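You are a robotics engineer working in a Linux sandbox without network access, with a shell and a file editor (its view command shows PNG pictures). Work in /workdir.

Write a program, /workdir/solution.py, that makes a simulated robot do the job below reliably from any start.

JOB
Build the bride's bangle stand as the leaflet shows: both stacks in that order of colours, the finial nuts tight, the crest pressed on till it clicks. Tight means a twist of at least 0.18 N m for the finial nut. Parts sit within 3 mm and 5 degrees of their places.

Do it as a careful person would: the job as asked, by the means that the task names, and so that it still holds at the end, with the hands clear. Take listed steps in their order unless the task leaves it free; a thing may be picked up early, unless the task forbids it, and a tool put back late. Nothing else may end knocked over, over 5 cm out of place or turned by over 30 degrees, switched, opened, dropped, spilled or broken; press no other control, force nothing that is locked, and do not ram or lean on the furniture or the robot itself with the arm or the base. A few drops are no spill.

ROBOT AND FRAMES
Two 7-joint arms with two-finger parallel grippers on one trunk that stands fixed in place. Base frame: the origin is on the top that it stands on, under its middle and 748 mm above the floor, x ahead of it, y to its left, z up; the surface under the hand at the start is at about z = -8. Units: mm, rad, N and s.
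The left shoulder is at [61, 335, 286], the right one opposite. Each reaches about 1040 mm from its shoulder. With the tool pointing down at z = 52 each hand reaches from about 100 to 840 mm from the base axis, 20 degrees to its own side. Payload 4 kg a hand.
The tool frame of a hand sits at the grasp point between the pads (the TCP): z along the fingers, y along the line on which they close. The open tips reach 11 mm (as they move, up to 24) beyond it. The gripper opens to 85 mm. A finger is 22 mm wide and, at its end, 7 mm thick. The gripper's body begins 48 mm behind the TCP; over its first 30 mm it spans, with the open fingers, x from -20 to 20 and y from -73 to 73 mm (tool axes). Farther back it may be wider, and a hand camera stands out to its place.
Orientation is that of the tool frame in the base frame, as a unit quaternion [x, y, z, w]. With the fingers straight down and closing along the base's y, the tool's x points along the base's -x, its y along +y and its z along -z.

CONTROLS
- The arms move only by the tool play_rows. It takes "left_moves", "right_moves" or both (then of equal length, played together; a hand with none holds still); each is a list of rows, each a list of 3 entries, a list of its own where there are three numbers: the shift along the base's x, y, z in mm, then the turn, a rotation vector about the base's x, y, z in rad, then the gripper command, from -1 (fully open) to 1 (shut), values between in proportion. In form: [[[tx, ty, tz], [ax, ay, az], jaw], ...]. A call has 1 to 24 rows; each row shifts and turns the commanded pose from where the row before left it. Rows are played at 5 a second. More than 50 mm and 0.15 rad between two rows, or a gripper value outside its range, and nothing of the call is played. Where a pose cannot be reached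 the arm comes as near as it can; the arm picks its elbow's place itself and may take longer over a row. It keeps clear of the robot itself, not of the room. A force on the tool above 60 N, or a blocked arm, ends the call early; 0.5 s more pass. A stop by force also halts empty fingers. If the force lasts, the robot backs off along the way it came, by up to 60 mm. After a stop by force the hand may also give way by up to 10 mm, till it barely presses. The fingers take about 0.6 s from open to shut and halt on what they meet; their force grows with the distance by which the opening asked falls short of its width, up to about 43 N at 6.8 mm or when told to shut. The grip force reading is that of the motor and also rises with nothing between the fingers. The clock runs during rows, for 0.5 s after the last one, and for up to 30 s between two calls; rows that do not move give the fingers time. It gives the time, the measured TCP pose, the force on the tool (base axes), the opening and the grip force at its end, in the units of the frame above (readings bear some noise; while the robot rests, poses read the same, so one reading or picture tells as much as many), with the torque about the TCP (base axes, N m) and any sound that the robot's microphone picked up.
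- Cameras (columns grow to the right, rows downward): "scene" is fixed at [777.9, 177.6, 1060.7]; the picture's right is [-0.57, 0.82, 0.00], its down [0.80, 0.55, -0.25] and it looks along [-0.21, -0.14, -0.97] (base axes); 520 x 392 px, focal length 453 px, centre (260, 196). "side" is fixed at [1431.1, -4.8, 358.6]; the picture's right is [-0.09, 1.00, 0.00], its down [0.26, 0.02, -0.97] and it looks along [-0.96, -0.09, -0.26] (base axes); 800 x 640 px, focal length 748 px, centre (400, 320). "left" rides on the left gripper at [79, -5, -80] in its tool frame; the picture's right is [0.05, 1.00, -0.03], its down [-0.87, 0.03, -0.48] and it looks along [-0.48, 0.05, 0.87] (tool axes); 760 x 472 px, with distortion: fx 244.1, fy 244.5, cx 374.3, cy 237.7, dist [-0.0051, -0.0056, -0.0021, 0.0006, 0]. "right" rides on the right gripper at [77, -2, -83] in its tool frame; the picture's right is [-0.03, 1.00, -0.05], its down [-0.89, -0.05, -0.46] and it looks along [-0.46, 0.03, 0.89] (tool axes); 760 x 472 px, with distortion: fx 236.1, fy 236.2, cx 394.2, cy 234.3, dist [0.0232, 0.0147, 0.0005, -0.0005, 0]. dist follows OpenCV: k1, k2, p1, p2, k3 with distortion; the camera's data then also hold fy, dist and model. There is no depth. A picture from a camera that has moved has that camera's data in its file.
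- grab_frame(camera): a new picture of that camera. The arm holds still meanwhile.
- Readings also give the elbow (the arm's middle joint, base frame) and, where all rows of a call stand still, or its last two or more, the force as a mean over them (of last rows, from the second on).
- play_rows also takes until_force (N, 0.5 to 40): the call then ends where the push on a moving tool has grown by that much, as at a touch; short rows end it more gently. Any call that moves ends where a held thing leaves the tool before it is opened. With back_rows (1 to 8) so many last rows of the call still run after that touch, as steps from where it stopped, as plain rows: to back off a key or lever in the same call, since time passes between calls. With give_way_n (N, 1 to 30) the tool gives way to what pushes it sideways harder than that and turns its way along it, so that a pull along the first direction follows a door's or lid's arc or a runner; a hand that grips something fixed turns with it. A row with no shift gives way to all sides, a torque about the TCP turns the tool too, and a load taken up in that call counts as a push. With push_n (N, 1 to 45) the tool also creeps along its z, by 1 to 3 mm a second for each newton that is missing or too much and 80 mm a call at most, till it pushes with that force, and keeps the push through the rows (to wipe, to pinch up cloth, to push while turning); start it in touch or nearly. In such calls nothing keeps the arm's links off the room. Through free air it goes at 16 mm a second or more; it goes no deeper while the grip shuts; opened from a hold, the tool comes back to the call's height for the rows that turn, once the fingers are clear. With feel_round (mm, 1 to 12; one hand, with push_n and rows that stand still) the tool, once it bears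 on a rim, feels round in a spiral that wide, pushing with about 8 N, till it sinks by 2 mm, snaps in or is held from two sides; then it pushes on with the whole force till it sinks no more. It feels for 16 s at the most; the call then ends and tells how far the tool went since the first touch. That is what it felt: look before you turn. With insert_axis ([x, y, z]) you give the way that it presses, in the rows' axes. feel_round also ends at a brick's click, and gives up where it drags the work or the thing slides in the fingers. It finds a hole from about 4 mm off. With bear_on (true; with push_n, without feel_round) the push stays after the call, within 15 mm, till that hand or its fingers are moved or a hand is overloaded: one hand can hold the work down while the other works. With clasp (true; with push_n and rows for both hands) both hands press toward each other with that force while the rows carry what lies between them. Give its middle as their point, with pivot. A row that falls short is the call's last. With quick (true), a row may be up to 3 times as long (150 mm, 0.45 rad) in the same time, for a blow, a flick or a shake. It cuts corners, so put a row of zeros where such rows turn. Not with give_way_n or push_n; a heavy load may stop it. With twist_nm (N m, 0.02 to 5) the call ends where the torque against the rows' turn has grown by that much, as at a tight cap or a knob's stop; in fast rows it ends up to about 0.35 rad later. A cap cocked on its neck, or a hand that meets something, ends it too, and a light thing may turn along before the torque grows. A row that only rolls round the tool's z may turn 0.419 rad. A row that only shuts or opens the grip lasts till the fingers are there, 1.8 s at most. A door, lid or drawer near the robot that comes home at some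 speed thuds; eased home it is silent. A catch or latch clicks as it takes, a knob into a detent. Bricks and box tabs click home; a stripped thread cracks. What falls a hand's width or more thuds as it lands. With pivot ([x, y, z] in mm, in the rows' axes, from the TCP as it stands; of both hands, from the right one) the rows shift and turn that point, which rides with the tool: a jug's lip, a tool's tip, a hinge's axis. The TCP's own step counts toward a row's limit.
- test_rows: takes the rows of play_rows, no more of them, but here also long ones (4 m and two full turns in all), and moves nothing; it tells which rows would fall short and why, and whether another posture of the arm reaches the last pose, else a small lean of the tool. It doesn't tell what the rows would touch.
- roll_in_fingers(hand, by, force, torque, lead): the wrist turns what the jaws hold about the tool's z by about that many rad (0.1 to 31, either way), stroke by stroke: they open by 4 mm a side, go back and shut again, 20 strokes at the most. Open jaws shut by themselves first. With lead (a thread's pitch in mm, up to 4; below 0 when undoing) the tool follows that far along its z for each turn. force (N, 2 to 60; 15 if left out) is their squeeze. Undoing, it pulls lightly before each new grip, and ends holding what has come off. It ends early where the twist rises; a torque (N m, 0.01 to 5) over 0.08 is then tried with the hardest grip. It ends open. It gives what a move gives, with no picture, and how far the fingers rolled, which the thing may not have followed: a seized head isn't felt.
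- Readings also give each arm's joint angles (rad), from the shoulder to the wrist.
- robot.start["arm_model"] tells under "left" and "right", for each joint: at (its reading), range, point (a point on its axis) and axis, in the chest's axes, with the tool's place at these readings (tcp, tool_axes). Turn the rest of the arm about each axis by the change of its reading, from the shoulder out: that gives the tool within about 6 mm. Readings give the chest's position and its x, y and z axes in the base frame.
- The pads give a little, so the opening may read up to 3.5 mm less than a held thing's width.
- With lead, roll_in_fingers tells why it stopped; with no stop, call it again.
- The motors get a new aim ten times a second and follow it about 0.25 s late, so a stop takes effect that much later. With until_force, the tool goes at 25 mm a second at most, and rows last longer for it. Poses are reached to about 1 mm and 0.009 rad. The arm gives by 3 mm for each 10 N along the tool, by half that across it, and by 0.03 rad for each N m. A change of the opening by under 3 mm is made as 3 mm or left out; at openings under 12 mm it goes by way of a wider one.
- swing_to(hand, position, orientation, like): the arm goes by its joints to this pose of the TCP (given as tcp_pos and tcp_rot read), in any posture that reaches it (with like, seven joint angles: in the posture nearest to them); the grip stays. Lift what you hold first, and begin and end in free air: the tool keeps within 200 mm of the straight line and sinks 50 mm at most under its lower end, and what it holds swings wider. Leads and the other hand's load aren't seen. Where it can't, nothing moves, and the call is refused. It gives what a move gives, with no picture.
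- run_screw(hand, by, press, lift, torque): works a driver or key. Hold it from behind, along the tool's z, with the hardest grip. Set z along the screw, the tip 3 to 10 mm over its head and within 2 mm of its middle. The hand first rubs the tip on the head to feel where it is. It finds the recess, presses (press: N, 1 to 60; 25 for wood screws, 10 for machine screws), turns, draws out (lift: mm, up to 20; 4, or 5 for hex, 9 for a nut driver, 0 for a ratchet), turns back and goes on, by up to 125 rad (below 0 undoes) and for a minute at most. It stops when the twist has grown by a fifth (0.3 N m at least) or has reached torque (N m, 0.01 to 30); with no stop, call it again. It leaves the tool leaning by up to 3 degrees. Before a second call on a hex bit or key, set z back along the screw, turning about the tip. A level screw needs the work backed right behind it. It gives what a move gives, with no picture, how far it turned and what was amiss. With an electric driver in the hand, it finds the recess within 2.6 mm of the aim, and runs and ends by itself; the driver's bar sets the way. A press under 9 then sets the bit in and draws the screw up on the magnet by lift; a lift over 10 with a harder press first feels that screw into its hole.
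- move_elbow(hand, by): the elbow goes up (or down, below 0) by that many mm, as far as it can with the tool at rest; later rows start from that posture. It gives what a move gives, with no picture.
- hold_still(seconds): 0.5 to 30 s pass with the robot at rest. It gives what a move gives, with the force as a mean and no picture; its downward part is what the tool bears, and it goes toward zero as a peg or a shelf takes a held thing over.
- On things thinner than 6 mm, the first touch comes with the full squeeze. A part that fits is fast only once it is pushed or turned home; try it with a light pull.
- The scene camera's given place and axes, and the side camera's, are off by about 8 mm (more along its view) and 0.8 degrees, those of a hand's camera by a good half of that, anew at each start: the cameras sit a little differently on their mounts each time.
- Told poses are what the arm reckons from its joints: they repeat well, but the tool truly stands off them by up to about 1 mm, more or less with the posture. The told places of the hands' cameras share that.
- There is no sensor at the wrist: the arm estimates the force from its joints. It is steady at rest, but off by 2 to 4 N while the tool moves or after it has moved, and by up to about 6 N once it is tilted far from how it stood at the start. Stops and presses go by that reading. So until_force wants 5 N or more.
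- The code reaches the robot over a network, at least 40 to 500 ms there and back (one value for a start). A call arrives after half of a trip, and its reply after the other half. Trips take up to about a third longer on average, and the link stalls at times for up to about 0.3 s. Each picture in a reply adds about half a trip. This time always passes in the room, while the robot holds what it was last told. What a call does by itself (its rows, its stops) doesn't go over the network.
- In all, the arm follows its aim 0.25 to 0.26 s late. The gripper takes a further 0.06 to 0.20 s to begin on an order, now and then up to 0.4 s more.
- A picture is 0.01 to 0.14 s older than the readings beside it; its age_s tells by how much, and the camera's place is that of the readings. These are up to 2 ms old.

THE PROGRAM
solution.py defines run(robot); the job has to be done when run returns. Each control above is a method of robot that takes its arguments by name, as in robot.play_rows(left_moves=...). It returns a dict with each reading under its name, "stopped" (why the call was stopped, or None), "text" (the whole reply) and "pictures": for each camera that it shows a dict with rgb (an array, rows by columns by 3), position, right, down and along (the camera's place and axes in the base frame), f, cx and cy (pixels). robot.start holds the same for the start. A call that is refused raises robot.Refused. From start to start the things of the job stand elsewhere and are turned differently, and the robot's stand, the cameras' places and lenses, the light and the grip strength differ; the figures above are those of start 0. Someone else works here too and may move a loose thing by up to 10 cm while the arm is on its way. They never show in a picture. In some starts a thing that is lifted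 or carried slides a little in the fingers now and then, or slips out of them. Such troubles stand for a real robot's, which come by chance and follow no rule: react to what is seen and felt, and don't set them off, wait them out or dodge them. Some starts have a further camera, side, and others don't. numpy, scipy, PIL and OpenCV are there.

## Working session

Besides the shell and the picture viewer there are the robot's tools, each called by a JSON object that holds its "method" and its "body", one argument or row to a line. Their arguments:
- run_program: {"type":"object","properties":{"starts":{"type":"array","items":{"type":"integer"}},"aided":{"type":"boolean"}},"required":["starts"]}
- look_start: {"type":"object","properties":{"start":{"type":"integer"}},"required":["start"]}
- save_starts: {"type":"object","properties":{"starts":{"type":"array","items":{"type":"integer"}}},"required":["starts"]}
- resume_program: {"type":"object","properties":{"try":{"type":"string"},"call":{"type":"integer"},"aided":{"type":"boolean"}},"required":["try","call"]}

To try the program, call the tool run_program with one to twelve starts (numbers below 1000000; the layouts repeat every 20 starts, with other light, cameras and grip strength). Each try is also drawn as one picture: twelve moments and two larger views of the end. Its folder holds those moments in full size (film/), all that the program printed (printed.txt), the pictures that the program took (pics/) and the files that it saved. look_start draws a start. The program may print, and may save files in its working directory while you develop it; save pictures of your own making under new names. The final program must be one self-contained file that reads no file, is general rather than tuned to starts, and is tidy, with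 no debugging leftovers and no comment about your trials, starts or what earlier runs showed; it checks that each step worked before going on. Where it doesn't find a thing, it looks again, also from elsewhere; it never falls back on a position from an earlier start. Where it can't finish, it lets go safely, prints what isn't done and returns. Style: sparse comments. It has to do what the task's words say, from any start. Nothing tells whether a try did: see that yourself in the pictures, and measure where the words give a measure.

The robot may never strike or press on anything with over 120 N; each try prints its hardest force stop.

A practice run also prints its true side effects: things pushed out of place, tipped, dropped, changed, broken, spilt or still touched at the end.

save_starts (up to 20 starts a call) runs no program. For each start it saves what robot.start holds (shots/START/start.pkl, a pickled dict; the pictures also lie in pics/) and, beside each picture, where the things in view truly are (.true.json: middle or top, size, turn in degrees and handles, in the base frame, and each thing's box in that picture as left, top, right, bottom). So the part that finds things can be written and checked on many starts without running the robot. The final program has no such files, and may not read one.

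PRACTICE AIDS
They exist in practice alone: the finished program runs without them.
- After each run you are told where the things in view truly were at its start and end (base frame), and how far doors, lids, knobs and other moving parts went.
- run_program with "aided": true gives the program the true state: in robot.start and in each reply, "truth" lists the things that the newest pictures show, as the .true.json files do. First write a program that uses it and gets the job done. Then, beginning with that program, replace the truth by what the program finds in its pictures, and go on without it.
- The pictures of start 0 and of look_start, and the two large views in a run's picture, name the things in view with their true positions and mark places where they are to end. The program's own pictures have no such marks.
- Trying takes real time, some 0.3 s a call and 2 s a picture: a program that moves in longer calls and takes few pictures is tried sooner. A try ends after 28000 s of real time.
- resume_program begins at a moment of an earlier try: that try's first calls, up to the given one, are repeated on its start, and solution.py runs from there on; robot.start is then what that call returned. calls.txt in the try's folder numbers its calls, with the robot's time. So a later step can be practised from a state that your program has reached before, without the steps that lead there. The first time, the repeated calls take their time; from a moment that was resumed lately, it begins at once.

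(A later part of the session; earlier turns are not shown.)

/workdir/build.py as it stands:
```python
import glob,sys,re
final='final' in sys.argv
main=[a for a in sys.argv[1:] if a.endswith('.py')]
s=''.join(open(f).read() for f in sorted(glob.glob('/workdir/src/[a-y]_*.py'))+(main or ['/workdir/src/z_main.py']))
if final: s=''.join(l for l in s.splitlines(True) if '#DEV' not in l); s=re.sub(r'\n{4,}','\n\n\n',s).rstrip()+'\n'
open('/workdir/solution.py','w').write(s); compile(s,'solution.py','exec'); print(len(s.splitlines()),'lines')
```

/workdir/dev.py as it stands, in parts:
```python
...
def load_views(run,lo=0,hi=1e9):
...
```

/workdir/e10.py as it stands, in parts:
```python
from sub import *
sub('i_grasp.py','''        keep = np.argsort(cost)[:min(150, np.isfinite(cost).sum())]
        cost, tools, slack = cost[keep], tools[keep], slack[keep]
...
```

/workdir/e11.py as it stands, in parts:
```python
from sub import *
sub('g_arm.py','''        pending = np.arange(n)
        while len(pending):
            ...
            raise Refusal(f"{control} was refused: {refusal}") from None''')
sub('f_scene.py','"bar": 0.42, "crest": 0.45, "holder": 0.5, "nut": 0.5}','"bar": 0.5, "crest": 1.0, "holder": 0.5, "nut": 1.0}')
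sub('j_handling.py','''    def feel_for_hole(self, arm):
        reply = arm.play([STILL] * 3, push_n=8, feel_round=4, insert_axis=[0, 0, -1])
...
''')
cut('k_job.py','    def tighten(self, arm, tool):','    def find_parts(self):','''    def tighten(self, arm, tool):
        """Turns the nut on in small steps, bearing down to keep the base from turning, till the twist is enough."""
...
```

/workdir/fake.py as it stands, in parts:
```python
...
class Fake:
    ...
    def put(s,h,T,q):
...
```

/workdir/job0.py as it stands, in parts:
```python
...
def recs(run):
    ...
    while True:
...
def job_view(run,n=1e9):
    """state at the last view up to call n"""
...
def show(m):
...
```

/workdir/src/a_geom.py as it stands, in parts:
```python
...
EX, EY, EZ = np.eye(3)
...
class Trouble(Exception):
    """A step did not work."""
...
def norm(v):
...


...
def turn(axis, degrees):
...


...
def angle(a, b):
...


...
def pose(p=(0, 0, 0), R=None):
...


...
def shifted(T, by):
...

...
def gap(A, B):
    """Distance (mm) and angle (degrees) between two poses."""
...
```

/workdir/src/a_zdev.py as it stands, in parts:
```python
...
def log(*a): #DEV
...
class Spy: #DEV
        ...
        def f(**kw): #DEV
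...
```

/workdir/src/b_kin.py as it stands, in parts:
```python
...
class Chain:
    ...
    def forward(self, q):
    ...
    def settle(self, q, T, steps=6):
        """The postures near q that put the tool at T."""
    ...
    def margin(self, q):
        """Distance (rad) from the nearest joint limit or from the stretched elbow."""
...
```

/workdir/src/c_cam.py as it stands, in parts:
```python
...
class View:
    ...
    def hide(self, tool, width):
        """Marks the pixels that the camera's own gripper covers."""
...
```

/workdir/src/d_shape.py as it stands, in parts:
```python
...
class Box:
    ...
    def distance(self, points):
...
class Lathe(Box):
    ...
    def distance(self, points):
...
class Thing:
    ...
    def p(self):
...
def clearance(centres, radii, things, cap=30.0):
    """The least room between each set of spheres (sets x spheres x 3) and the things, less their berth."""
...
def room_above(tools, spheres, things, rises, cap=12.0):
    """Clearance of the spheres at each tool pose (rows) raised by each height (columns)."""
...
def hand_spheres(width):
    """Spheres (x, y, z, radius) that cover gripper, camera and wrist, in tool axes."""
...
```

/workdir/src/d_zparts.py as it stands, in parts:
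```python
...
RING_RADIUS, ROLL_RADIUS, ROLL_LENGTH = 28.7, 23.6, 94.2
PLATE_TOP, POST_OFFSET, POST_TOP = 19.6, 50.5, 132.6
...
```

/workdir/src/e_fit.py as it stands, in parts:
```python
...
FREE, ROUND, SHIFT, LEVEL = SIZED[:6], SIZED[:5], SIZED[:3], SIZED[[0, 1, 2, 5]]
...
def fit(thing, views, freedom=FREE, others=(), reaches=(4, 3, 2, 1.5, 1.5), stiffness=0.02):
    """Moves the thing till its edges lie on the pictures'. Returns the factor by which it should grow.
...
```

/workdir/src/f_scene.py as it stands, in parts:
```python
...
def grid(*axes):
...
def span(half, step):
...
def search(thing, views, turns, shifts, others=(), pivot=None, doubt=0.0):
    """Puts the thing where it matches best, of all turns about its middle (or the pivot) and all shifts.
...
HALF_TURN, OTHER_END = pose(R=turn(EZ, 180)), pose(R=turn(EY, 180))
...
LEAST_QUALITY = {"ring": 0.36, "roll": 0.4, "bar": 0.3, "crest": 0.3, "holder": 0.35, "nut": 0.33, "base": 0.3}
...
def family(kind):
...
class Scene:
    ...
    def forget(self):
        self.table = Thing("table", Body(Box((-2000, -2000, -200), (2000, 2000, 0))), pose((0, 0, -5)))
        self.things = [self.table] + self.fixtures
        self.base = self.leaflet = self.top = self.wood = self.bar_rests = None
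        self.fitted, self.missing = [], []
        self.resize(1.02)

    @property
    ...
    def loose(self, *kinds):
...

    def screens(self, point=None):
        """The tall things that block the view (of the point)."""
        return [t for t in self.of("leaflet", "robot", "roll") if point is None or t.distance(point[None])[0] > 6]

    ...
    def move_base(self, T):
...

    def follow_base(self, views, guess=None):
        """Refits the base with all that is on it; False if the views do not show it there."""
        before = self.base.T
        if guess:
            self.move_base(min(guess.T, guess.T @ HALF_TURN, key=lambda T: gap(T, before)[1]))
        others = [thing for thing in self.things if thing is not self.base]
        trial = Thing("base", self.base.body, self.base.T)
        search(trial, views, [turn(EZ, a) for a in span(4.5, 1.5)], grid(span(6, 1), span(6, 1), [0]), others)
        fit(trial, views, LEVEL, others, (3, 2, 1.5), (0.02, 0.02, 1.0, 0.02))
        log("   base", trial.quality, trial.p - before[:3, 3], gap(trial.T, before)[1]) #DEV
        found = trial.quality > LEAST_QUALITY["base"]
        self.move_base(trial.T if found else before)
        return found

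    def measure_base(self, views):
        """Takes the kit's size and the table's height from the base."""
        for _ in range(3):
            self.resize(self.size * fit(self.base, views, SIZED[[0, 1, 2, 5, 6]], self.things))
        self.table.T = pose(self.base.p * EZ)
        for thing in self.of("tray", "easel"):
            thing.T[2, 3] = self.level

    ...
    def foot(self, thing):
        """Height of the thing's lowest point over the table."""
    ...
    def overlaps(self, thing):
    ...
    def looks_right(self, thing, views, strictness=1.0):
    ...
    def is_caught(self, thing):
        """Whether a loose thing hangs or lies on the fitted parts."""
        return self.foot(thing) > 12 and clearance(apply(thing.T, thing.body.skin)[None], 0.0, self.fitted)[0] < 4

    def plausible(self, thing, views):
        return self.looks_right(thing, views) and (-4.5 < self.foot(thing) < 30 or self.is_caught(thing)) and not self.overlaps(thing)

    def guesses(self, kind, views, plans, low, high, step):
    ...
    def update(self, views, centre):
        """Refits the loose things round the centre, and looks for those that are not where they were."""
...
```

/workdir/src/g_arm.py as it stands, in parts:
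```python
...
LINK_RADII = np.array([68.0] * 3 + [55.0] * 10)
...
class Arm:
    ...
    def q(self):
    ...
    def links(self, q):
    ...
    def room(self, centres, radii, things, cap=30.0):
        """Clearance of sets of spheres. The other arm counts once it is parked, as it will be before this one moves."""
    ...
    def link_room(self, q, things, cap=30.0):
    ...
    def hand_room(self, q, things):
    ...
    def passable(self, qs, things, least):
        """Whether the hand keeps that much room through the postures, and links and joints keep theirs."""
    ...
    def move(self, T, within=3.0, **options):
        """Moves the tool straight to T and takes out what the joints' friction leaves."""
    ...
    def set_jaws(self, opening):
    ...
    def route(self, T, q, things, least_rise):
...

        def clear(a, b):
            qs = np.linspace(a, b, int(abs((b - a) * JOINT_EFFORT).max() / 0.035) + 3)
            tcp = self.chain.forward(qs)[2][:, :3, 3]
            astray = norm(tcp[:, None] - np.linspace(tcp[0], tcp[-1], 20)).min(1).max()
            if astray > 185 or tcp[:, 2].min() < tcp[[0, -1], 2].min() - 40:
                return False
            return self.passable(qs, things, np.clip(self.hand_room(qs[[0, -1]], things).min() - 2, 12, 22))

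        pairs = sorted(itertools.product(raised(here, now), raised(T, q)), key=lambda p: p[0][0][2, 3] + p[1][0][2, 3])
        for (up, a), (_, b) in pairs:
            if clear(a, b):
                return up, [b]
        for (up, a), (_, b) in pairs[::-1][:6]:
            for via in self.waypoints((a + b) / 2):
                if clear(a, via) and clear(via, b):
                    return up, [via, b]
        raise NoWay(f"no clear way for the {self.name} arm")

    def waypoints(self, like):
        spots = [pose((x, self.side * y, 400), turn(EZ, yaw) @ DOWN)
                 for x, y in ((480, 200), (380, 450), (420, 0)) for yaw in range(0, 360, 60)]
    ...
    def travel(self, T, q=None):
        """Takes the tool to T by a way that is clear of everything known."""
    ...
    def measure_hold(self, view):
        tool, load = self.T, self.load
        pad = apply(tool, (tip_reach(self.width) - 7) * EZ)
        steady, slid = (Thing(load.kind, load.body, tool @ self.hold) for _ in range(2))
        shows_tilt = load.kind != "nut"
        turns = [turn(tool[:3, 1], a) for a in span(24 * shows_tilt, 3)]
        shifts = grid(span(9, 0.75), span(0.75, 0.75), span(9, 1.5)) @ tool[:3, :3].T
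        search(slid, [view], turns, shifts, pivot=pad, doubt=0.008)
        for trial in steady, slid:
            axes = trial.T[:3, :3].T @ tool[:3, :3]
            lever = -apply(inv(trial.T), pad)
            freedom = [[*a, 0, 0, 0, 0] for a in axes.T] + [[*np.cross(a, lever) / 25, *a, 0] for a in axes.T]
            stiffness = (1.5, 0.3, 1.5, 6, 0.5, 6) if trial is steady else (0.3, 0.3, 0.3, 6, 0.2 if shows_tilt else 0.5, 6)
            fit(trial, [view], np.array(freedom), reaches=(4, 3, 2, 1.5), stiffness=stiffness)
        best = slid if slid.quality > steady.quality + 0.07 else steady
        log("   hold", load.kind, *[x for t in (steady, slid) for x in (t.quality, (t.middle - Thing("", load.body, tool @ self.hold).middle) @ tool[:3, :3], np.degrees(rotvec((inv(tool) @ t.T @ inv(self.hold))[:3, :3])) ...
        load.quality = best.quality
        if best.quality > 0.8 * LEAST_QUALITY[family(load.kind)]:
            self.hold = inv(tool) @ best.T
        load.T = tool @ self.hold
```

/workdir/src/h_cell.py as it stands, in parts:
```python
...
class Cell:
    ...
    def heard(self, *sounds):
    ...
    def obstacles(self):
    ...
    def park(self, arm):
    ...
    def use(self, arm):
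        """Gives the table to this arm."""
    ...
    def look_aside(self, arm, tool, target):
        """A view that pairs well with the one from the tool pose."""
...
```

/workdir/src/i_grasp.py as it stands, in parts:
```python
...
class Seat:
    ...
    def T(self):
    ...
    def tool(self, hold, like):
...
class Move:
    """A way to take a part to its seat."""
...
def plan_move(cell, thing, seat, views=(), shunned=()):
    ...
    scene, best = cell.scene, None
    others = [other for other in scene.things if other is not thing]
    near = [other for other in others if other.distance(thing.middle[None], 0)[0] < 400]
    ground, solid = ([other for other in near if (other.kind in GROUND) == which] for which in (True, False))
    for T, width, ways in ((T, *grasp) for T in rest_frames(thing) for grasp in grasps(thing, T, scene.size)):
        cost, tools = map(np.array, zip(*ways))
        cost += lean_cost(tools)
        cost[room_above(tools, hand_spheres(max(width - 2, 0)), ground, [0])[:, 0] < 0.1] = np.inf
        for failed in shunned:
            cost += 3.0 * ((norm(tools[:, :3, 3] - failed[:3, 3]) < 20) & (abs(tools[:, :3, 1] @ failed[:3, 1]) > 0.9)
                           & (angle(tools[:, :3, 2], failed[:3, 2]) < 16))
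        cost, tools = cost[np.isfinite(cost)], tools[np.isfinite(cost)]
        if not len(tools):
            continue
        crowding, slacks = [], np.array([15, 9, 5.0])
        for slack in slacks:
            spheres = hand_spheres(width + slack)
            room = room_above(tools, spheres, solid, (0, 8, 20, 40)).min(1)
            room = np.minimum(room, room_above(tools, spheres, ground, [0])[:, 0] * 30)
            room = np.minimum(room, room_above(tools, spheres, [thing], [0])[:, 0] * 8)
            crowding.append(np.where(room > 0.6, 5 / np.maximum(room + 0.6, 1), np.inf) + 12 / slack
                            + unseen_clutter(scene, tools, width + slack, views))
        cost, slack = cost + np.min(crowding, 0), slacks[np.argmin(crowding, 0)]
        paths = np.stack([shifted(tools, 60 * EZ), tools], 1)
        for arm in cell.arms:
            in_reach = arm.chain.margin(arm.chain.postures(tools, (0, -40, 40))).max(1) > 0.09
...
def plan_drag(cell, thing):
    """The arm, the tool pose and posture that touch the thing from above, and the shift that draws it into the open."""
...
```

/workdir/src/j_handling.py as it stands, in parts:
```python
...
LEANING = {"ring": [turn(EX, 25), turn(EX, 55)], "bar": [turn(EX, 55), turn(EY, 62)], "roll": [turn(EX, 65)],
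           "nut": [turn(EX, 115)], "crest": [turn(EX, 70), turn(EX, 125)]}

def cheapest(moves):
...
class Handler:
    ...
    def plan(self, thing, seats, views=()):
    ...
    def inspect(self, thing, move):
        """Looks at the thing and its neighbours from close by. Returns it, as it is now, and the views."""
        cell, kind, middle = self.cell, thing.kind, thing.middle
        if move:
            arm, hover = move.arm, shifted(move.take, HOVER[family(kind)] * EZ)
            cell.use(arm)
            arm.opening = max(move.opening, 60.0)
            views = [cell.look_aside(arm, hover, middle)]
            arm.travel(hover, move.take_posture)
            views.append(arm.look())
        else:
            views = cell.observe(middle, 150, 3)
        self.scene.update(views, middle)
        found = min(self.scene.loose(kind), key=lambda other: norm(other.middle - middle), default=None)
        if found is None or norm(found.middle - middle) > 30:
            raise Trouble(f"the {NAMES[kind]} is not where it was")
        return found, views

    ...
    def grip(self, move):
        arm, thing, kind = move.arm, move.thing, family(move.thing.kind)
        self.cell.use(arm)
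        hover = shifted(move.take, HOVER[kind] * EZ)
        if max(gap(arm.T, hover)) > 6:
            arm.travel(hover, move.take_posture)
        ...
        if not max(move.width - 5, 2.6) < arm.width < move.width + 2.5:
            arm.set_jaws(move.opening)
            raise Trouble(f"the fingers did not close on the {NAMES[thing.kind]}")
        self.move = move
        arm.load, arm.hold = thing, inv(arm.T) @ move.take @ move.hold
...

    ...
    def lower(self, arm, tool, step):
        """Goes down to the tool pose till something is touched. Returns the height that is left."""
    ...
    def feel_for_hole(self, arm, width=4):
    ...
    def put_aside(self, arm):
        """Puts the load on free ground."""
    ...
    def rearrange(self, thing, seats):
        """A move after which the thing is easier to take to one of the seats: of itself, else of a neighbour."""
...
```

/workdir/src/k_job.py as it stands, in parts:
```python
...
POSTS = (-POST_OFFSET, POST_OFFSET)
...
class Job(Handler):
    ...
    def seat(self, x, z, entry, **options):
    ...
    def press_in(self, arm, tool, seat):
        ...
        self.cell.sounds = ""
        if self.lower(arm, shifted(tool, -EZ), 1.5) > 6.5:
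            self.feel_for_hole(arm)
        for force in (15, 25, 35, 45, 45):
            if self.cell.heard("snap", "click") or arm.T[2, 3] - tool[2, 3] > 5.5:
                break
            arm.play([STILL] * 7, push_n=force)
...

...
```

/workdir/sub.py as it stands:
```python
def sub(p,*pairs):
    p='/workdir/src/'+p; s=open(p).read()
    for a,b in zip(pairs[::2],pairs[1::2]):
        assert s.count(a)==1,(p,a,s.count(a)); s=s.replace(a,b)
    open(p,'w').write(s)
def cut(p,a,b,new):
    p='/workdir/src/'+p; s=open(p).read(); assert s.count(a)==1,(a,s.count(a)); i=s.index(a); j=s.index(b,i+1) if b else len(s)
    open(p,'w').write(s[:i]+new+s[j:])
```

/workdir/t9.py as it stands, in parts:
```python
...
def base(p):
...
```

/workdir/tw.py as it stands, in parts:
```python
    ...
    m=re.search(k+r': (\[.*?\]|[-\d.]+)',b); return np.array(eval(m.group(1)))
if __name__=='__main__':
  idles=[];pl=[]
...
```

```bash
cd /workdir && cat > t38.py <<'E'
from job0 import *
run='018_start34'
def at(run,n):
    job,c,S=job_view(run,n); R=[r for r in recs(run) if r['n']<=n]; r=R[-1]; F=c.robot
    a=[a for a in c.arms if a.name==r['hand']][0]
    F.s.update(c.state); c.active=a.other; 
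    try: c.park(a.other)
    except Exception as e: print('park',e)
    F.put(a.name,r['T'],r['q']); c.state.update(F.s); c.active=a; a.opening=r['width']; c.state[a.name+'_width']=F.s[a.name+'_width']=r['width']
    return job,c,S,a
if __name__=='__main__':
    job,c,S,a=at(run,233)
    t=S.loose('roll')[0]; seat=job.seat(POSTS[1], PLATE_TOP + ROLL_LENGTH / 2, POST_TOP - PLATE_TOP)
    for i in range(6):
        direct=job.plan(t,[seat]); show(direct); m=cheapest([direct,job.rearrange(t,[seat])]); show(m)
        arm=m.arm; hover=shifted(m.take,62*EZ); c.use(arm); arm.opening=max(m.opening,60); c.state[arm.name+'_width']=arm.opening
        things=c.obstacles(); q=arm.chain.settle(m.take_posture[None],hover)[0]
        print(' q',q,'room',arm.hand_room(q[None],things),arm.link_room(q[None],things))
        for rise in (40,90,150,220):
            way=np.array([shifted(hover,x*EZ) for x in np.linspace(0,rise,9)]); qs=arm.chain.settle(np.tile(q,(9,1)),way)
            print('  ',rise,arm.hand_room(qs,things).min(),arm.link_room(qs,things).min(),arm.chain.margin(qs).min())
        try: c.look_aside(arm,hover,t.middle); print('  aside',arm.T[:3,3],arm.q); arm.travel(hover,m.take_posture); print('OK'); break
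        except NoWay as e: print(e); job.shunned.append(m.take)
E
python3 t38.py 2>&1 | grep -v "^\[" | cut -c1-220
```

```text
roll left cost 12.84 slack 9.0 take [255.74 -57.95  22.59] [0.56 0.83 0.  ] 40 leave [467.3   -0.48  63.48] 50 topples False
roll left cost 12.84 slack 9.0 take [255.74 -57.95  22.59] [0.56 0.83 0.  ] 40 leave [467.3   -0.48  63.48] 50 topples False
 q [ 0.79  0.89 -0.98  2.39  1.93  1.26  0.54] room [20.24] [15.19]
   40 14.404334757051018 15.186311065380067 0.14113053295517508
   90 16.365331930922594 15.186311065380067 0.14113053295517508
   150 18.495454072417644 15.186311065380067 0.14113053295517508
   220 13.199927397638511 -4.884466441214705 0.14113053295517508
  aside [342.36 -37.33 116.47] [ 0.34  0.95 -1.25  2.36  1.97  1.28  0.92]
no clear way for the left arm
roll left cost 15.71 slack 9.0 take [255.74 -57.95  22.59] [0.56 0.83 0.  ] 40 leave [467.3   -0.48  63.48] 50 topples False
roll left cost 15.71 slack 9.0 take [255.74 -57.95  22.59] [0.56 0.83 0.  ] 40 leave [467.3   -0.48  63.48] 50 topples False
 q [ 0.79  0.89 -0.98  2.39  1.93  1.26  0.54] room [20.24] [15.19]
   40 14.404334757051018 15.186311065380067 0.14113053295517508
   90 16.365331930922594 15.186311065380067 0.14113053295517508
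   150 18.495454072417644 15.186311065380067 0.14113053295517508
   220 13.199927397638511 -4.884466441214705 0.14113053295517508
  aside [342.36 -37.33 116.47] [ 0.34  0.95 -1.25  2.36  1.97  1.28  0.92]
no clear way for the left arm
roll left cost 18.71 slack 9.0 take [255.74 -57.95  22.59] [0.56 0.83 0.  ] 40 leave [467.3   -0.48  63.48] 50 topples False
roll left cost 18.71 slack 9.0 take [255.74 -57.95  22.59] [0.56 0.83 0.  ] 40 leave [467.3   -0.48  63.48] 50 topples False
 q [ 0.79  0.89 -0.98  2.39  1.93  1.26  0.54] room [20.24] [15.19]
   40 14.404334757051018 15.186311065380067 0.14113053295517508
   90 16.365331930922594 15.186311065380067 0.14113053295517508
   150 18.495454072417644 15.186311065380067 0.14113053295517508
   220 13.199927397638511 -4.884466441214705 0.14113053295517508
  aside [342.36 -37.33 116.47] [ 0.34  0.95 -1.25  2.36  1.97  1.28  0.92]
no clear way for the left arm
roll left cost 21.71 slack 9.0 take [255.74 -57.95  22.59] [0.56 0.83 0.  ] 40 leave [467.3   -0.48  63.48] 50 topples False
roll left cost 21.71 slack 9.0 take [255.74 -57.95  22.59] [0.56 0.83 0.  ] 40 leave [467.3   -0.48  63.48] 50 topples False
 q [ 0.79  0.89 -0.98  2.39  1.93  1.26  0.54] room [20.24] [15.19]
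   40 14.404334757051018 15.186311065380067 0.14113053295517508
   90 16.365331930922594 15.186311065380067 0.14113053295517508
   150 18.495454072417644 15.186311065380067 0.14113053295517508
   220 13.199927397638511 -4.884466441214705 0.14113053295517508
  aside [342.36 -37.33 116.47] [ 0.34  0.95 -1.25  2.36  1.97  1.28  0.92]
no clear way for the left arm
roll left cost 24.71 slack 9.0 take [255.74 -57.95  22.59] [0.56 0.83 0.  ] 40 leave [467.3   -0.48  63.48] 50 topples False
roll left cost 24.71 slack 9.0 take [255.74 -57.95  22.59] [0.56 0.83 0.  ] 40 leave [467.3   -0.48  63.48] 50 topples False
 q [ 0.79  0.89 -0.98  2.39  1.93  1.26  0.54] room [20.24] [15.19]
   40 14.404334757051018 15.186311065380067 0.14113053295517508
   90 16.365331930922594 15.186311065380067 0.14113053295517508
   150 18.495454072417644 15.186311065380067 0.14113053295517508
   220 13.199927397638511 -4.884466441214705 0.14113053295517508
  aside [342.36 -37.33 116.47] [ 0.34  0.95 -1.25  2.36  1.97  1.28  0.92]
no clear way for the left arm
roll left cost 27.71 slack 9.0 take [255.74 -57.95  22.59] [0.56 0.83 0.  ] 40 leave [467.3   -0.48  63.48] 50 topples False
roll left cost 27.71 slack 9.0 take [255.74 -57.95  22.59] [0.56 0.83 0.  ] 40 leave [467.3   -0.48  63.48] 50 topples False
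 q [ 0.79  0.89 -0.98  2.39  1.93  1.26  0.54] room [20.24] [15.19]
   40 14.404334757051018 15.186311065380067 0.14113053295517508
   90 16.365331930922594 15.186311065380067 0.14113053295517508
   150 18.495454072417644 15.186311065380067 0.14113053295517508
   220 13.199927397638511 -4.884466441214705 0.14113053295517508
  aside [342.36 -37.33 116.47] [ 0.34  0.95 -1.25  2.36  1.97  1.28  0.92]
no clear way for the left arm
```

```bash
cd /workdir && cp -r src bak/src5 && python3 - <<'E'
from sub import *
sub('i_grasp.py','''        for failed in shunned:
            cost += 3.0 * ((norm(tools[:, :3, 3] - failed[:3, 3]) < 20) & (abs(tools[:, :3, 1] @ failed[:3, 1]) > 0.9)
                           & (angle(tools[:, :3, 2], failed[:3, 2]) < 16))
''','''        cost += 8.0 * (room_above(tools, hand_spheres(width), solid, [0])[:, 0] < 0.5)
        failures = sum((norm(tools[:, :3, 3] - failed[:3, 3]) < 20) & (abs(tools[:, :3, 1] @ failed[:3, 1]) > 0.9)
                       & (angle(tools[:, :3, 2], failed[:3, 2]) < 16) for failed in shunned)
        cost += np.where(failures > 2, np.inf, 3.0 * failures)
''')
sub('g_arm.py','''        def clear(a, b):''','''        def clear(a, b, most=22):''',
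'''np.clip(self.hand_room(qs[[0, -1]], things).min() - 2, 12, 22))''','''min(max(self.hand_room(qs[[0, -1]], things).min() - 2, 12), most))''',
'''                    return up, [via, b]
''','''                    return up, [via, b]
        for (up, a), (_, b) in pairs:
            if clear(a, b, 7):
                return up, [b]
''',
'''        shifts = grid(span(9, 0.75), span(0.75, 0.75), span(9, 1.5)) @ tool[:3, :3].T
''','''        shifts = grid(span(9, 0.75), span(0.75, 0.75), np.arange(-9, 19 if load.kind == "crest" else 10, 1.5)) @ tool[:3, :3].T
''')
cut('f_scene.py','    def follow_base(','    def measure_base(','''    def follow_base(self, views, guess=None):
        """Refits the base with all that is on it, where it was or at the guess; False if the views do not show it."""
        def fitted_at(T):
            self.move_base(min(T, T @ HALF_TURN, key=lambda T: gap(T, before)[1]))
            trial = Thing("base", self.base.body, self.base.T)
            search(trial, views, [turn(EZ, a) for a in span(4.5, 1.5)], grid(span(6, 1), span(6, 1), [0]), others)
            fit(trial, views, LEVEL, others, (3, 2, 1.5), (0.02, 0.02, 1.0, 0.02))
            log("   base", trial.quality, trial.p - before[:3, 3], gap(trial.T, before)[1]) #DEV
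            return trial.quality - gap(trial.T, before)[0] / 1200, trial.T

        before, others = self.base.T, [thing for thing in self.things if thing is not self.base]
        merit, T = max(map(fitted_at, [before] + ([guess.T] if guess else [])), key=lambda option: option[0])
        found = merit > LEAST_QUALITY["base"] - 0.03 * bool(guess)
        self.move_base(T if found else before)
        return found

''')
sub('f_scene.py','''0.0, self.fitted)[0] < 4
''','''0.0, self.fitted)[0] < 7
''','''        self.fitted, self.missing = [], []
''','''        self.fitted, self.missing = [], []
        self.least = dict(LEAST_QUALITY)
''','''    def screens(self, point=None):''','''    def distrust(self, thing):
        """Asks more of later sightings where a weak one has proved false."""
        kind = family(thing.kind)
        if thing.quality < LEAST_QUALITY[kind] + 0.08:
            self.least[kind] = min(self.least[kind] + 0.04, LEAST_QUALITY[kind] + 0.08)

    def screens(self, point=None):''',
'''        return self.looks_right(thing, views) and (-4.5 < self.foot(thing) < 30 or self.is_caught(thing)) and not self.overlaps(thing)
''','''        return (self.looks_right(thing, views) and thing.quality > self.least[family(thing.kind)]
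                and (-4.5 < self.foot(thing) < 30 or self.is_caught(thing)) and not self.overlaps(thing))
''')
sub('j_handling.py','''        if found is None or norm(found.middle - middle) > 30:
''','''        if found is None or norm(found.middle - middle) > 30:
            self.scene.distrust(kind, quality)
''','''        cell, kind, middle = self.cell, thing.kind, thing.middle
''','''        cell, kind, middle, quality = self.cell, thing.kind, thing.middle, thing.quality
''','''            arm.set_jaws(move.opening)
            raise Trouble(f"the fingers did not close''','''            arm.set_jaws(move.opening)
            self.scene.distrust(thing.kind, thing.quality)
            raise Trouble(f"the fingers did not close''',
'''"crest": [turn(EX, 70), turn(EX, 125)]}''','''"crest": [turn(EX, 70), turn(EX, 125), turn(EY, 45)]}''')
sub('f_scene.py','''    def distrust(self, thing):
        """Asks more of later sightings where a weak one has proved false."""
        kind = family(thing.kind)
        if thing.quality < LEAST_QUALITY[kind] + 0.08:
''','''    def distrust(self, kind, quality):
        """Asks more of later sightings where a weak one has proved false."""
        kind = family(kind)
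        if quality < LEAST_QUALITY[kind] + 0.08:
''')
E
python3 build.py; python3 t38.py 2>&1 | grep -v "^\[" | cut -c1-220 | grep -v "^   [0-9]"; cat > t39.py <<'E'
from t38 import *
run='018_start31'
job,c,S,a=at(run,1257); V=load_views(run,1257,1259)
r=V[1257].rec; t=Thing('crest',S.kit['crest'],r['T']@r['hold']); S.things.append(t)
h0=pose(r['hold'][:3,3]-[6.29,0.41,7.43],r['hold'][:3,:3]); a.load=t; a.hold=h0; a.opening=0
for n,v in V.items():
    r=v.rec; c.robot.put(a.name,r['T'],r['q']); c.state.update(c.robot.s); v.open[:]=1; v.hide(r['T'],r['width'])
    a.measure_hold(v); print(a.hold[:3,3]-h0[:3,3])
job.move=Move(0,a,t,None,5,20,a.hold,None,None,None,None); job.set_down=lambda m:print(m.cost,m.leave[:3,3],angle(m.leave[:3,2],-EZ),m.seat.topples)
job.put_aside(a); a.hold=h0; job.put_aside(a)
E
python3 t39.py 2>&1 | tail -12 | cut -c1-200; grep -h -A9 "plan crest.* 0.0 leave" runs/01[45]*/log.txt >/dev/null; for r in runs/01[45]_*; do grep -a -E "lower|FEEL|press" $r/log.txt | tail -4 | sed 's/  */ /g; s/^\[[^]]*\]//' | cut -c1-62 | tr '\n' '|'; echo; done
```

```text
2867 lines
roll left cost 12.84 slack 9.0 take [255.74 -57.95  22.59] [0.56 0.83 0.  ] 40 leave [467.3   -0.48  63.48] 50 topples False
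roll left cost 12.84 slack 9.0 take [255.74 -57.95  22.59] [0.56 0.83 0.  ] 40 leave [467.3   -0.48  63.48] 50 topples False
 q [ 0.79  0.89 -0.98  2.39  1.93  1.26  0.54] room [20.24] [15.19]
  aside [342.36 -37.33 116.47] [ 0.34  0.95 -1.25  2.36  1.97  1.28  0.92]
no clear way for the left arm
roll left cost 15.71 slack 9.0 take [255.74 -57.95  22.59] [0.56 0.83 0.  ] 40 leave [467.3   -0.48  63.48] 50 topples False
roll left cost 15.71 slack 9.0 take [255.74 -57.95  22.59] [0.56 0.83 0.  ] 40 leave [467.3   -0.48  63.48] 50 topples False
 q [ 0.79  0.89 -0.98  2.39  1.93  1.26  0.54] room [20.24] [15.19]
  aside [342.36 -37.33 116.47] [ 0.34  0.95 -1.25  2.36  1.97  1.28  0.92]
no clear way for the left arm
roll left cost 18.71 slack 9.0 take [255.74 -57.95  22.59] [0.56 0.83 0.  ] 40 leave [467.3   -0.48  63.48] 50 topples False
roll left cost 18.71 slack 9.0 take [255.74 -57.95  22.59] [0.56 0.83 0.  ] 40 leave [467.3   -0.48  63.48] 50 topples False
 q [ 0.79  0.89 -0.98  2.39  1.93  1.26  0.54] room [20.24] [15.19]
  aside [342.36 -37.33 116.47] [ 0.34  0.95 -1.25  2.36  1.97  1.28  0.92]
no clear way for the left arm
None
None
Traceback (most recent call last):
  File "/workdir/t38.py", line 16, in <module>
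    arm=m.arm; hover=shifted(m.take,62*EZ); c.use(arm); arm.opening=max(m.opening,60); c.state[arm.name+'_width']=arm.opening
        ^^^^^
AttributeError: 'NoneType' object has no attribute 'arm'
[0 0s 0r]    glide 1 dq [ 0.22 -0.    0.28  0.01 -0.04  0.    0.05] miss [0. 0.]
[0 0s 0r]    hold crest 0.15 [ 0.16 -0.05  0.09] [ 0.  -0.2 -0. ] 0.52 [ 3.75  0.33 13.24] [ 0.11 -1.5   0.1 ] SLID
[ 3.21  0.29 13.23]
[0 0s 1r]    hold crest 0.39 [ 0.29 -0.39  0.14] [ 0.02  0.5  -0.03] 0.38 [ 0.36 -0.39  0.25] [ 0.02  0.3  -0.02] 
[ 3.68 -0.11 13.37]
0.9136597706729203 [ 522.01 -147.56   39.2 ] 46.45095356751119 True
0.8732489990071223 [ 531.79 -158.91   33.09] 45.45121878408193 True








 lower [-0.93 -0.38 -0.18] [ 0. -0.1 1.9] 20.0| lower [0.74 0.1 1.58] [0.4 1.9 4.9] 5.6| press 15 [1.14 0.6 0.38]| press 25 [ 0.74 0.3 -0.52]|
 lower [0.17 0.75 1.34] [ 1.4 -4.3 3.3] 6.0| press 15 [0.17 0.75 0.14]| press 25 [0.17 0.85 0.04]| press 35 [ 0.37 0.45 -1.26]|
 lower [ 0.1 -0.25 -0.46] [-1. 1.4 -1.4] 19.6| lower [-0.02 -0.11 0.62] [-0.7 0.5 -0.4] 5.6| press 15 [ 0.08 -0.21 -0.68]| press 25 [-0.22 -0.11 -1.78]|
 lower [-0.32 -0.06 1.64] [-0.4 -1.4 3.2] 5.4| press 15 [-0.02 0.24 0.44]| press 25 [-0.02 0.34 0.24]| press 35 [-0.12 0.34 -1.16]|
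 press 15 [1.7 0.81 1.24]| press 25 [1.8 0.71 1.24]| press 35 [1.6 0.51 0.94]| press 45 [ 1.1 -0.19 -2.16]|
 lower [-0.7 0.42 0.88] [-1.2 -0.1 3.5] 5.6| press 15 [-0.8 0.62 -0.22]| press 25 [-0.8 0.72 -0.32]| press 35 [-0.9 0.22 -1.32]|
 lower [-0.16 0.2 0.65] [0.8 1.7 0.7] 20.4| lower [-0.04 -0.27 1.99] [0. 0.4 3.1] 5.6| press 15 [ 0.06 -0.27 0.79]| press 25 [-0.24 -0.57 -0.21]|
 lower [-0.17 -0.64 -0.06] [ 1.2 -1. 1.7] 20.4| lower [-0.08 0.11 1.99] [1.7 1.2 5.2] 5.9| press 15 [0.22 0.31 0.79]| press 25 [ 0.42 0.21 -0.21]|
 lower [ 0.34 -0.01 -0.21] [-0.8 1. 2.2] 20.5| lower [0. 0.27 0.46] [1.4 2.6 3.5] 5.6| press 15 [ 0.1 0.37 -0.84]| press 25 [-0.4 -0.13 -2.14]|
 lower [0.32 0.13 0.4 ] [1.7 0.5 0.1] 20.8| lower [0.29 0.16 0.64] [1.5 0.5 0.6] 5.9| press 15 [ 0.39 0.46 -0.66]| press 25 [ 0.19 0.26 -1.66]|
```

```bash
cd /workdir && python3 - <<'E'
from sub import *
sub('k_job.py','''        if self.lower(arm, shifted(tool, -EZ), 1.5) > 6.5:
            self.feel_for_hole(arm)
        for force in (15, 25, 35, 45, 45):
            if self.cell.heard("snap", "click") or arm.T[2, 3] - tool[2, 3] > 5.5:
''','''        touch = self.lower(arm, shifted(tool, -EZ), 1.5)
        if touch > 5.5:
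            self.feel_for_hole(arm, 5)
        for force in (15, 25, 35, 45, 45):
            if self.cell.heard("snap", "click") or arm.T[2, 3] - tool[2, 3] > max(5.5, touch - 4.5):
''')
E
python3 build.py; cat > t40.py <<'E'
from t38 import *
job,c,S,a=at(run,233)
t=S.loose('roll')[0]; seat=job.seat(POSTS[1], PLATE_TOP + ROLL_LENGTH / 2, POST_TOP - PLATE_TOP)
m=job.plan(t,[seat]); arm=m.arm; hover=shifted(m.take,62*EZ); c.use(arm); things=c.obstacles(); q=arm.chain.settle(m.take_posture[None],hover)[0]
c.look_aside(arm,hover,t.middle)
for r in (0,40,90,150):
    a_=arm.chain.settle(arm.q[None],shifted(arm.T,r*EZ))[0]; b=arm.chain.settle(q[None],shifted(hover,r*EZ))[0]
    qs=np.linspace(a_,b,12); print(r,arm.hand_room(qs,things),arm.link_room(qs,things),arm.chain.margin(qs).min())
print([(t.kind,clearance(arm.links(qs)[:,3:],LINK_RADII[3:],[t]).min()) for t in things if t.kind in('robot','leaflet')])
print(plan_drag(c,t)[3])
E
python3 t40.py 2>&1 | grep -v "^\[0" | cut -c1-250
```

```text
2868 lines
0 [30.   29.5  21.14 12.84  4.62  9.27  1.34 19.25 11.46 19.63 12.06 20.24] [30.   24.6  16.25  7.95 -0.27 30.   28.7  20.05 11.46  2.91 -5.59 15.19] 0.14113053295517508
40 [30.   29.44 21.04 12.72  4.47  9.16  1.23 19.16 11.38 19.58 12.03 20.  ] [30.   24.57 16.17  7.85 -0.39 30.   27.14 18.61 10.17  1.81 22.28 15.2 ] 0.16706228576115567
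90 [30.   29.36 20.89 12.51  4.24  8.98  1.05 19.01 11.25 19.49 11.99 20.24] [30.   24.51 16.04  7.67 -0.6  30.   24.95 16.72  8.68  0.86 22.18 15.23] 0.2221300206878989
150 [30.   29.3  20.79 12.39  4.1   8.93  0.98 18.97 11.21 19.48 11.98 20.24] [30.   24.5  15.99  7.6  -0.69 30.   23.   15.4   8.17  1.37 -4.87 15.27] 0.31683560769300545
[('robot', np.float64(-4.865368150622281)), ('robot', np.float64(30.0)), ('robot', np.float64(30.0)), ('leaflet', np.float64(30.0))]
[31.46 15.34  0.  ]
```

```bash
cd /workdir && sed -n 95,207p src/d_shape.py; grep -n -A16 "def make_fixtures" src/*.py | cut -c1-190
```

```text
        height = np.maximum(self.levels[0] - p[:, 2], p[:, 2] - self.levels[1])
        return corner_distance(np.column_stack([polygon_distance(self.outline, p), height]))

    def corners(self):
        return np.concatenate(self.rims)

    def edges(self):
        low, high = self.rims
        up = self.R[:, 2]
        faces = unit(np.cross(low - np.roll(low, 1, 0), up))
        pieces = []
        for i, face in enumerate(faces):
            pieces += edge_pieces(low[i - 1], low[i], face, -up, True)
            pieces += edge_pieces(high[i - 1], high[i], face, up, True)
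            pieces += edge_pieces(low[i - 1], high[i - 1], faces[i - 1], face, False)
        return np.concatenate(pieces)


class Body:
    """A union of solids, with lines drawn on them."""

    def __init__(self, *solids, lines=()):
        self.solids = solids
        self.bounds = Box(np.min([s.low for s in solids], 0), np.max([s.high for s in solids], 0))
        self.edges = np.concatenate([s.edges() for s in solids] + list(lines))
        self.skin = self.edges[np.unique(np.round(self.edges[:, :3] / 9), axis=0, return_index=True)[1], :3]

    def distance(self, points, within):
        """Signed distance; only a lower bound beyond `within`."""
        d = self.bounds.distance(points)
        near = np.flatnonzero(d < within)
        d[near] = np.inf
        for solid in self.solids if len(near) else ():
            part = Box.distance(solid, points[near])
            close = part < within
            part[close] = solid.distance(points[near[close]])
            d[near] = np.minimum(d[near], part)
        return d


@dataclass(eq=False)
class Thing:
    kind: str
    body: Body
    T: np.ndarray
    berth: float = 0.0
    quality: float = 0.0

    @property
    def p(self):
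        return self.T[:3, 3]

    @property
    def axis(self):
        return self.T[:3, 2]

    @property
    def middle(self):
        return apply(self.T, (self.body.bounds.low + self.body.bounds.high) / 2)

    @property
    def reach(self):
        return norm(self.body.bounds.high - self.body.bounds.low) / 2

    def distance(self, points, within=30.0):
        return self.body.distance((points - self.p) @ self.T[:3, :3], within)


def clearance(centres, radii, things, cap=30.0):
    """The least room between each set of spheres (sets x spheres x 3) and the things, less their berth."""
    flat, flat_radii = centres.reshape(-1, 3), np.broadcast_to(radii, centres.shape[:2]).ravel()
    room = np.full(len(flat), cap)
    for thing in things:
        offset = flat - thing.middle
        near = np.flatnonzero(np.einsum("ij,ij->i", offset, offset) < (thing.reach + cap + flat_radii) ** 2)
        if len(near):
            room[near] = np.minimum(room[near], thing.distance(flat[near], cap + 25) - flat_radii[near] - thing.berth)
    return room.reshape(centres.shape[:2]).min(1)


def room_above(tools, spheres, things, rises, cap=12.0):
    """Clearance of the spheres at each tool pose (rows) raised by each height (columns)."""
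    centres = carried(tools, spheres[:, :3])[:, None] + np.outer(rises, EZ)[:, None]
    return clearance(centres.reshape(-1, len(spheres), 3), spheres[:, 3], things, cap).reshape(len(tools), -1)


def carried(T, points):
    """Points of a frame at each of several poses."""
    return points @ T[:, :3, :3].swapaxes(1, 2) + T[:, None, :3, 3]


def tip_reach(width):
    """How far the finger tips stand beyond the TCP."""
    return np.sqrt(57.5 ** 2 - (width / 2 - 5.5) ** 2) - 33.0


def hand_spheres(width):
    """Spheres (x, y, z, radius) that cover gripper, camera and wrist, in tool axes."""
    h, tip = width / 2, tip_reach(width)
    crank = np.radians(38.5 - 0.54 * width)
    knuckle = np.array([30.6 + 31.8 * np.cos(crank), -81 + 31.8 * np.sin(crank)])
    side = [(x, h + y, tip - 0.5, 0.5) for x in (-10.5, 0, 10.5) for y in (0.5, 6.5)]
    side += [(x, h + 3.5, tip - z, 3.5) for x in (-7.5, 0, 7.5) for z in (3.5, 10, 17, 25, 34)]
    side += [(x, h + 8.5, tip - z, 5.5) for x in (-2.5, 2.5) for z in (11, 19, 27, 35)]
    side += [(x, *yz, 11) for x in (-5, 5) for yz in np.linspace([h + 23, tip - 48], knuckle, 4)]
    side += [(x, *yz, 7.5) for x in (-13, 0, 13) for yz in np.linspace([h + 8, tip - 45], [13, -77], 5)[:4]]
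    side += [(0, 12, -63, 16), (0, 26, -74, 16), (0, 14, -88, 23), (81, 11, -97, 24)]
    middle = [(55, 0, -108, 13)] + [(*25 * c[:2], -113, 15) for c in circle(8)]
    middle += [(0, 0, -z, 40) for z in (135, 165, 195, 225, 255)] + [(0, 0, -z, 50) for z in (285, 310)]
    middle += [(58 * np.cos(a), 58 * np.sin(a), -150, 22) for a in np.radians([-60, -36, -12, 12, 36, 60])]
    return np.vstack([side, np.multiply(side, [1, -1, 1, 1]), middle])


src/d_zparts.py:86:def make_fixtures(shoulders):
src/d_zparts.py-87-    """The camera mast and the arms' feet."""
src/d_zparts.py-88-    mast = Body(Lathe([(0, -20), (55, -20), (55, 10), (49, 10), (49, 90), (0, 90)]), Box((-45, -30, 75), (85, 30, 130)),
src/d_zparts.py-89-                Prism([(-35, 100), (22, 100), (-150, 900), (-215, 900)], -20, 20, turn(EX, 90)))
src/d_zparts.py-90-    foot = Body(Box((-62, -62, -20), (62, 62, 6)), Lathe([(0, 0), (48, 0), (48, 200), (58, 250), (58, 345), (0, 345)]))
src/d_zparts.py-91-    return [Thing("robot", mast, pose(), 6.0)] + [Thing("robot", foot, pose((*at[:2], 0)), 8.0) for at in shoulders]
src/d_zparts.py-92-
src/d_zparts.py-93-
```

```bash
cd /workdir && python3 - <<'E'
from sub import *
sub('d_shape.py','''        d[near] = np.inf
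''','''        d[near], within = np.inf, np.broadcast_to(within, d.shape)[near]
''','''            room[near] = np.minimum(room[near], thing.distance(flat[near], cap + 25) - flat_radii[near] - thing.berth)
''','''            taken = flat_radii[near] + thing.berth
            room[near] = np.minimum(room[near], thing.distance(flat[near], cap + taken) - taken)
''')
E
python3 build.py; python3 t40.py 2>&1 | grep -v "^\[0" | cut -c1-250;  python3 t38.py 2>&1 | grep -v "^\[" | cut -c1-220 | grep -v "^   [0-9]"; cat dry.py | cut -c1-200
```

```text
2869 lines
0 [30.   25.31 16.87  9.91  3.26 -2.26 -5.61 -4.83 -0.05  7.89 19.36 30.  ] [30. 30. 30. 30. 30. 30. 30. 30. 30. 30. 30. 30.] 0.37042650343503514
40 [30. 30. 30. 30. 30. 30. 30. 30. 30. 30. 30. 30.] [30. 30. 30. 30. 30. 30. 30. 30. 30. 30. 30. 30.] 0.3178297319568717
90 [30. 30. 30. 30. 30. 30. 30. 30. 30. 30. 30. 30.] [30. 30. 30. 30. 30. 30. 30. 30. 30. 30. 30. 30.] 0.2471054788274878
150 [30. 30. 30. 30. 30. 30. 30. 30. 30. 30. 30. 30.] [30. 30. 30. 30. 30. 30. 30. 30. 30. 30. 30. 30.] 0.15337703349701104
[('robot', np.float64(30.0)), ('robot', np.float64(30.0)), ('robot', np.float64(30.0)), ('leaflet', np.float64(30.0))]
[31.46 15.34  0.  ]
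roll left cost 5.24 slack 15.0 take [285.78 -78.28  23.17] [0.56 0.83 0.  ] 20 leave [465.83   1.09  86.03] 70 topples False
roll left cost 5.24 slack 15.0 take [285.78 -78.28  23.17] [0.56 0.83 0.  ] 20 leave [465.83   1.09  86.03] 70 topples False
 q [ 0.74  0.89 -0.45  1.37  0.19  1.25  2.56] room [30.] [30.]
  aside [341.08  -1.73  56.32] [ 0.22  1.41 -1.5   1.48  1.1   1.67  2.04]
OK
"""dry run of the whole job's motions on a saved scene, without vision"""
import dev
from fake import *
from dev import _D
_D['f']=open('/tmp/log','w')
def dry(run):
    S,d=ck(run,0); F=Fake(0); F.start=d['start']; F.s={k:v for k,v in F.start.items() if k!='pictures'}; F.s.update(stopped=None,text='')
    chest=pose(F.start["chest position"], np.transpose(F.start["chest axes"])); F.ch={h:Chain(F.start['arm_model'][h],chest) for h in HANDS}
    job=Job(F); c=job.cell; play=F.play_rows; n={'swing':0,'noway':0}
    def play_rows(**k):
        r=play(**k)
        for a in c.arms:
            if a.load: r[a.name+'_width']=F.s[a.name+'_width']=job.move.width
        return r
    F.play_rows=play_rows; sw=F.swing_to
    def swing_to(**k): n['swing']+=1; return sw(**k)
    F.swing_to=swing_to
    for a in c.arms: a.line(pose((*a.T[:2,3],OVERHEAD),a.T[:3,:3]))
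    c.active=c.arms[1]; nv=[len(c.overview(a)) for a in c.arms]
    load_scene(c.scene,d['scene']); job.order=['gold','red','white','green','red','gold']
    for k,t in enumerate(c.scene.of('white')[2:]): t.kind='gold'
    def look(a):
        v=View(F.start['pictures'][a.name]); v.remount(inv(v.told)@a.T@a.camera); return v
    Arm.look=look; c.scene.update=lambda *a:None; c.track_base=lambda *a:None; c.scene.looks_right=lambda *a:True; dev.fit=lambda *a,**k:1
    grip=job.grip
    def g(move):
        sj=move.arm.set_jaws
        def s(o): sj(o); c.state[move.arm.name+'_width']=move.width
        move.arm.set_jaws=s
        try: grip(move)
        finally: del move.arm.set_jaws
    job.grip=g
    job.run_down=lambda *a:True; job.tighten=lambda *a:True; job.press_in=lambda arm,tool,seat:job.lower(arm,tool,5)<5
    out=[]; t0=time.time()
    for name,step in list(job.steps())[1:]:
        for k in range(3):
            try:
                if k: job.recover()
                step(); break
            except Trouble as e:
                out.append(f'{name}: {e}')
                if os.environ.get('DBG'): traceback.print_exc(limit=-3); tb=e.__traceback__; exec(open(os.environ['DBG']).read(),{**globals(),**locals()}); return
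        else: break
    job.finish(); print(run,nv,n,round(F.s['t']),round(time.time()-t0),out,flush=True)
for r in sys.argv[1:]: dry(R_(r))
```

```bash
cd /workdir && (timeout 560 python3 dry.py start40 start41 start44 start45 start46 start47 start49 start22 > /tmp/d1.txt 2>&1 &  timeout 560 python3 dry.py start50 start51 start52 start53 start54 start55 start56 start57 > /tmp/d2.txt 2>&1; wait); cat /tmp/d1.txt /tmp/d2.txt | cut -c1-250
```

```text
013_start40 [8, 8] {'swing': 17, 'noway': 0} 864 126 []
013_start41 [8, 8] {'swing': 2, 'noway': 0} 739 58 ['crest: no loose crest is in sight']
013_start44 [8, 8] {'swing': 6, 'noway': 0} 715 73 []
013_start45 [8, 8] {'swing': 2, 'noway': 0} 650 48 []
013_start46 [8, 8] {'swing': 7, 'noway': 0} 645 81 ['bangle 6 of stack 2: no loose gold bangle is in sight', 'bangle 6 of stack 2: no loose gold bangle is in sight', 'bangle 6 of stack 2: no loose gold bangle is in sight']
013_start47 [8, 8] {'swing': 7, 'noway': 0} 691 65 []
013_start49 [8, 8] {'swing': 17, 'noway': 0} 728 59 []
015_start50 [8, 8] {'swing': 2, 'noway': 0} 659 67 []
015_start51 [8, 8] {'swing': 6, 'noway': 0} 698 72 []
015_start52 [8, 8] {'swing': 7, 'noway': 0} 617 35 ['finial nut 2: no clear way for the left arm', 'finial nut 2: no clear way for the left arm']
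015_start53 [8, 8] {'swing': 6, 'noway': 0} 754 81 []
015_start54 [8, 8] {'swing': 17, 'noway': 0} 788 113 []
015_start55 [8, 8] {'swing': 5, 'noway': 0} 667 74 []
015_start56 [8, 8] {'swing': 4, 'noway': 0} 713 60 []
015_start57 [8, 8] {'swing': 6, 'noway': 0} 675 43 []
```

```bash
cd /workdir && cat > /tmp/dbg.py <<'E'
fr=[]
while tb: fr.append(tb.tb_frame); tb=tb.tb_next
print([f.f_code.co_name for f in fr])
L=fr[-1].f_locals; a=L['self']; th=L['things']
print('here',L['here'][:3,3],L['now'],'to',L['T'][:3,3],angle(L['T'][:3,2],-EZ),L['q'])
both=np.array([L['now'],L['q']]); print(a.hand_room(both,th),a.link_room(both,th),a.chain.margin(both))
print(sorted({(round(p[0][0][2,3]),round(p[1][0][2,3])) for p in L['pairs']}))
(_,x),(_,y)=L['pairs'][-1]; qs=np.linspace(x,y,12); print(a.hand_room(qs,th),a.link_room(qs,th)); print(a.chain.forward(qs)[2][:,:3,3].round())
print(c.scene.leaflet.p,c.scene.leaflet.axis)
E
DBG=/tmp/dbg.py python3 dry.py start52 2>&1 | tail -22 | cut -c1-220; grep -a "plan" /tmp/log | tail -3 | sed 's/  */ /g'
```

```text
                       ~~~~~~~~~~^^^^^^^^^^^^^^^^^^^^^^^^^^
  File "/workdir/src/g_arm.py", line 179, in route
    raise NoWay(f"no clear way for the {self.name} arm")
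dev.NoWay: no clear way for the left arm
['dry', 'fit_nut', 'fit_part', 'bring', 'travel', 'route']
here [113.03 -33.21  52.48] [ 1.26  0.78 -0.03  1.72 -0.17  1.05 -0.3 ] to [422.46 106.15 188.94] 25.000000000000018 [0.77 0.6  0.   1.51 0.31 1.35 0.68]
[ 4.08 26.01] [30. 30.] [0.81 0.69]
[(52, 189), (52, 229), (52, 279), (52, 339), (52, 409)]
[ 4.08 30.   30.   30.   30.   30.   30.   30.   30.   30.   30.   30.  ] [30. 30. 30. 30. 30. 30. 30. 30. 30. 30. 30. 30.]
[[113. -33.  52.]
 [146. -42.  76.]
 [181. -46. 102.]
 [216. -46. 130.]
 [251. -41. 160.]
 [285. -32. 192.]
 [317. -18. 226.]
 [347.  -0. 261.]
 [373.  22. 297.]
 [394.  47. 334.]
 [411.  75. 371.]
 [422. 106. 409.]]
[382.45 273.61 130.82] [ 0.47 -0.73  0.5 ]
[0 0s 21r] plan bar left cost 5.31 slack 15.0 take [692.52 261.36 34.77] [-0.51 0.86 -0. ] 0.0 leave [462.06 78.22 135.19] 0.0 q [ 0.11 0.97 0. 1. -0. 1.18 2.5 ] [ 0.56 0.52 -0. 1.61 0. 1.01 0.14]
[0 0s 22r] plan nut left cost 1.75 slack 15.0 take [177.38 -82.94 30.19] [-0.98 -0.17 0. ] 0.0 leave [501.67 45.16 153.88] 0.0 q [1.29 0.57 0. 1.87 0. 0.7 0.1 ] [0.57 0.62 0. 1.41 0. 1.11 0.21]
[0 0s 23r] plan nut left cost 6.04 slack 15.0 take [113.03 -33.21 22.48] [-0.77 -0.64 0. ] 25.0 leave [422.46 106.15 155.24] 25.0 q [ 1.28 0.72 -0. 1.71 -0.19 1.12 -0.29] [0.77 0.61 0. 1.52 0.32 1.34 0.67]
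```

```bash
cd /workdir && python3 - <<'E'
from sub import *
sub('g_arm.py','''        def clear(a, b, most=22):''','''        def clear(a, b, tight=False):''',
'''            return self.passable(qs, things, min(max(self.hand_room(qs[[0, -1]], things).min() - 2, 12), most))''',
'''            at_ends = self.hand_room(qs[[0, -1]], things).min() - 2
            return self.passable(qs, things, min(at_ends, 8) if tight else np.clip(at_ends, 12, 22))''',
'''clear(a, b, 7)''','''clear(a, b, tight=True)''')
sub('i_grasp.py','(0, 8, 20, 40)).min(1)','(0, 8, 20, 38, 58)).min(1)')
E
python3 build.py; (timeout 560 python3 dry.py start52 start58 start59 start22 start23  > /tmp/d1.txt 2>&1 &  timeout 560 python3 dry.py start28 start32 start20 start26 start21 > /tmp/d2.txt 2>&1; wait); cat /tmp/d1.txt /tmp/d2.txt | cut -c1-250
```

```text
2870 lines
015_start52 [8, 8] {'swing': 8, 'noway': 0} 594 37 []
015_start58 [8, 8] {'swing': 7, 'noway': 0} 762 100 []
015_start59 [8, 8] {'swing': 4, 'noway': 0} 695 63 []
016_start22 [8, 8] {'swing': 4, 'noway': 0} 717 76 []
018_start23 [8, 8] {'swing': 14, 'noway': 0} 869 140 []
016_start28 [8, 8] {'swing': 5, 'noway': 0} 644 45 []
016_start32 [8, 8] {'swing': 10, 'noway': 0} 654 46 []
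017_start20 [8, 8] {'swing': 13, 'noway': 0} 765 128 []
018_start26 [8, 8] {'swing': 15, 'noway': 0} 758 74 []
018_start21 [8, 8] {'swing': 3, 'noway': 0} 641 57 []
```

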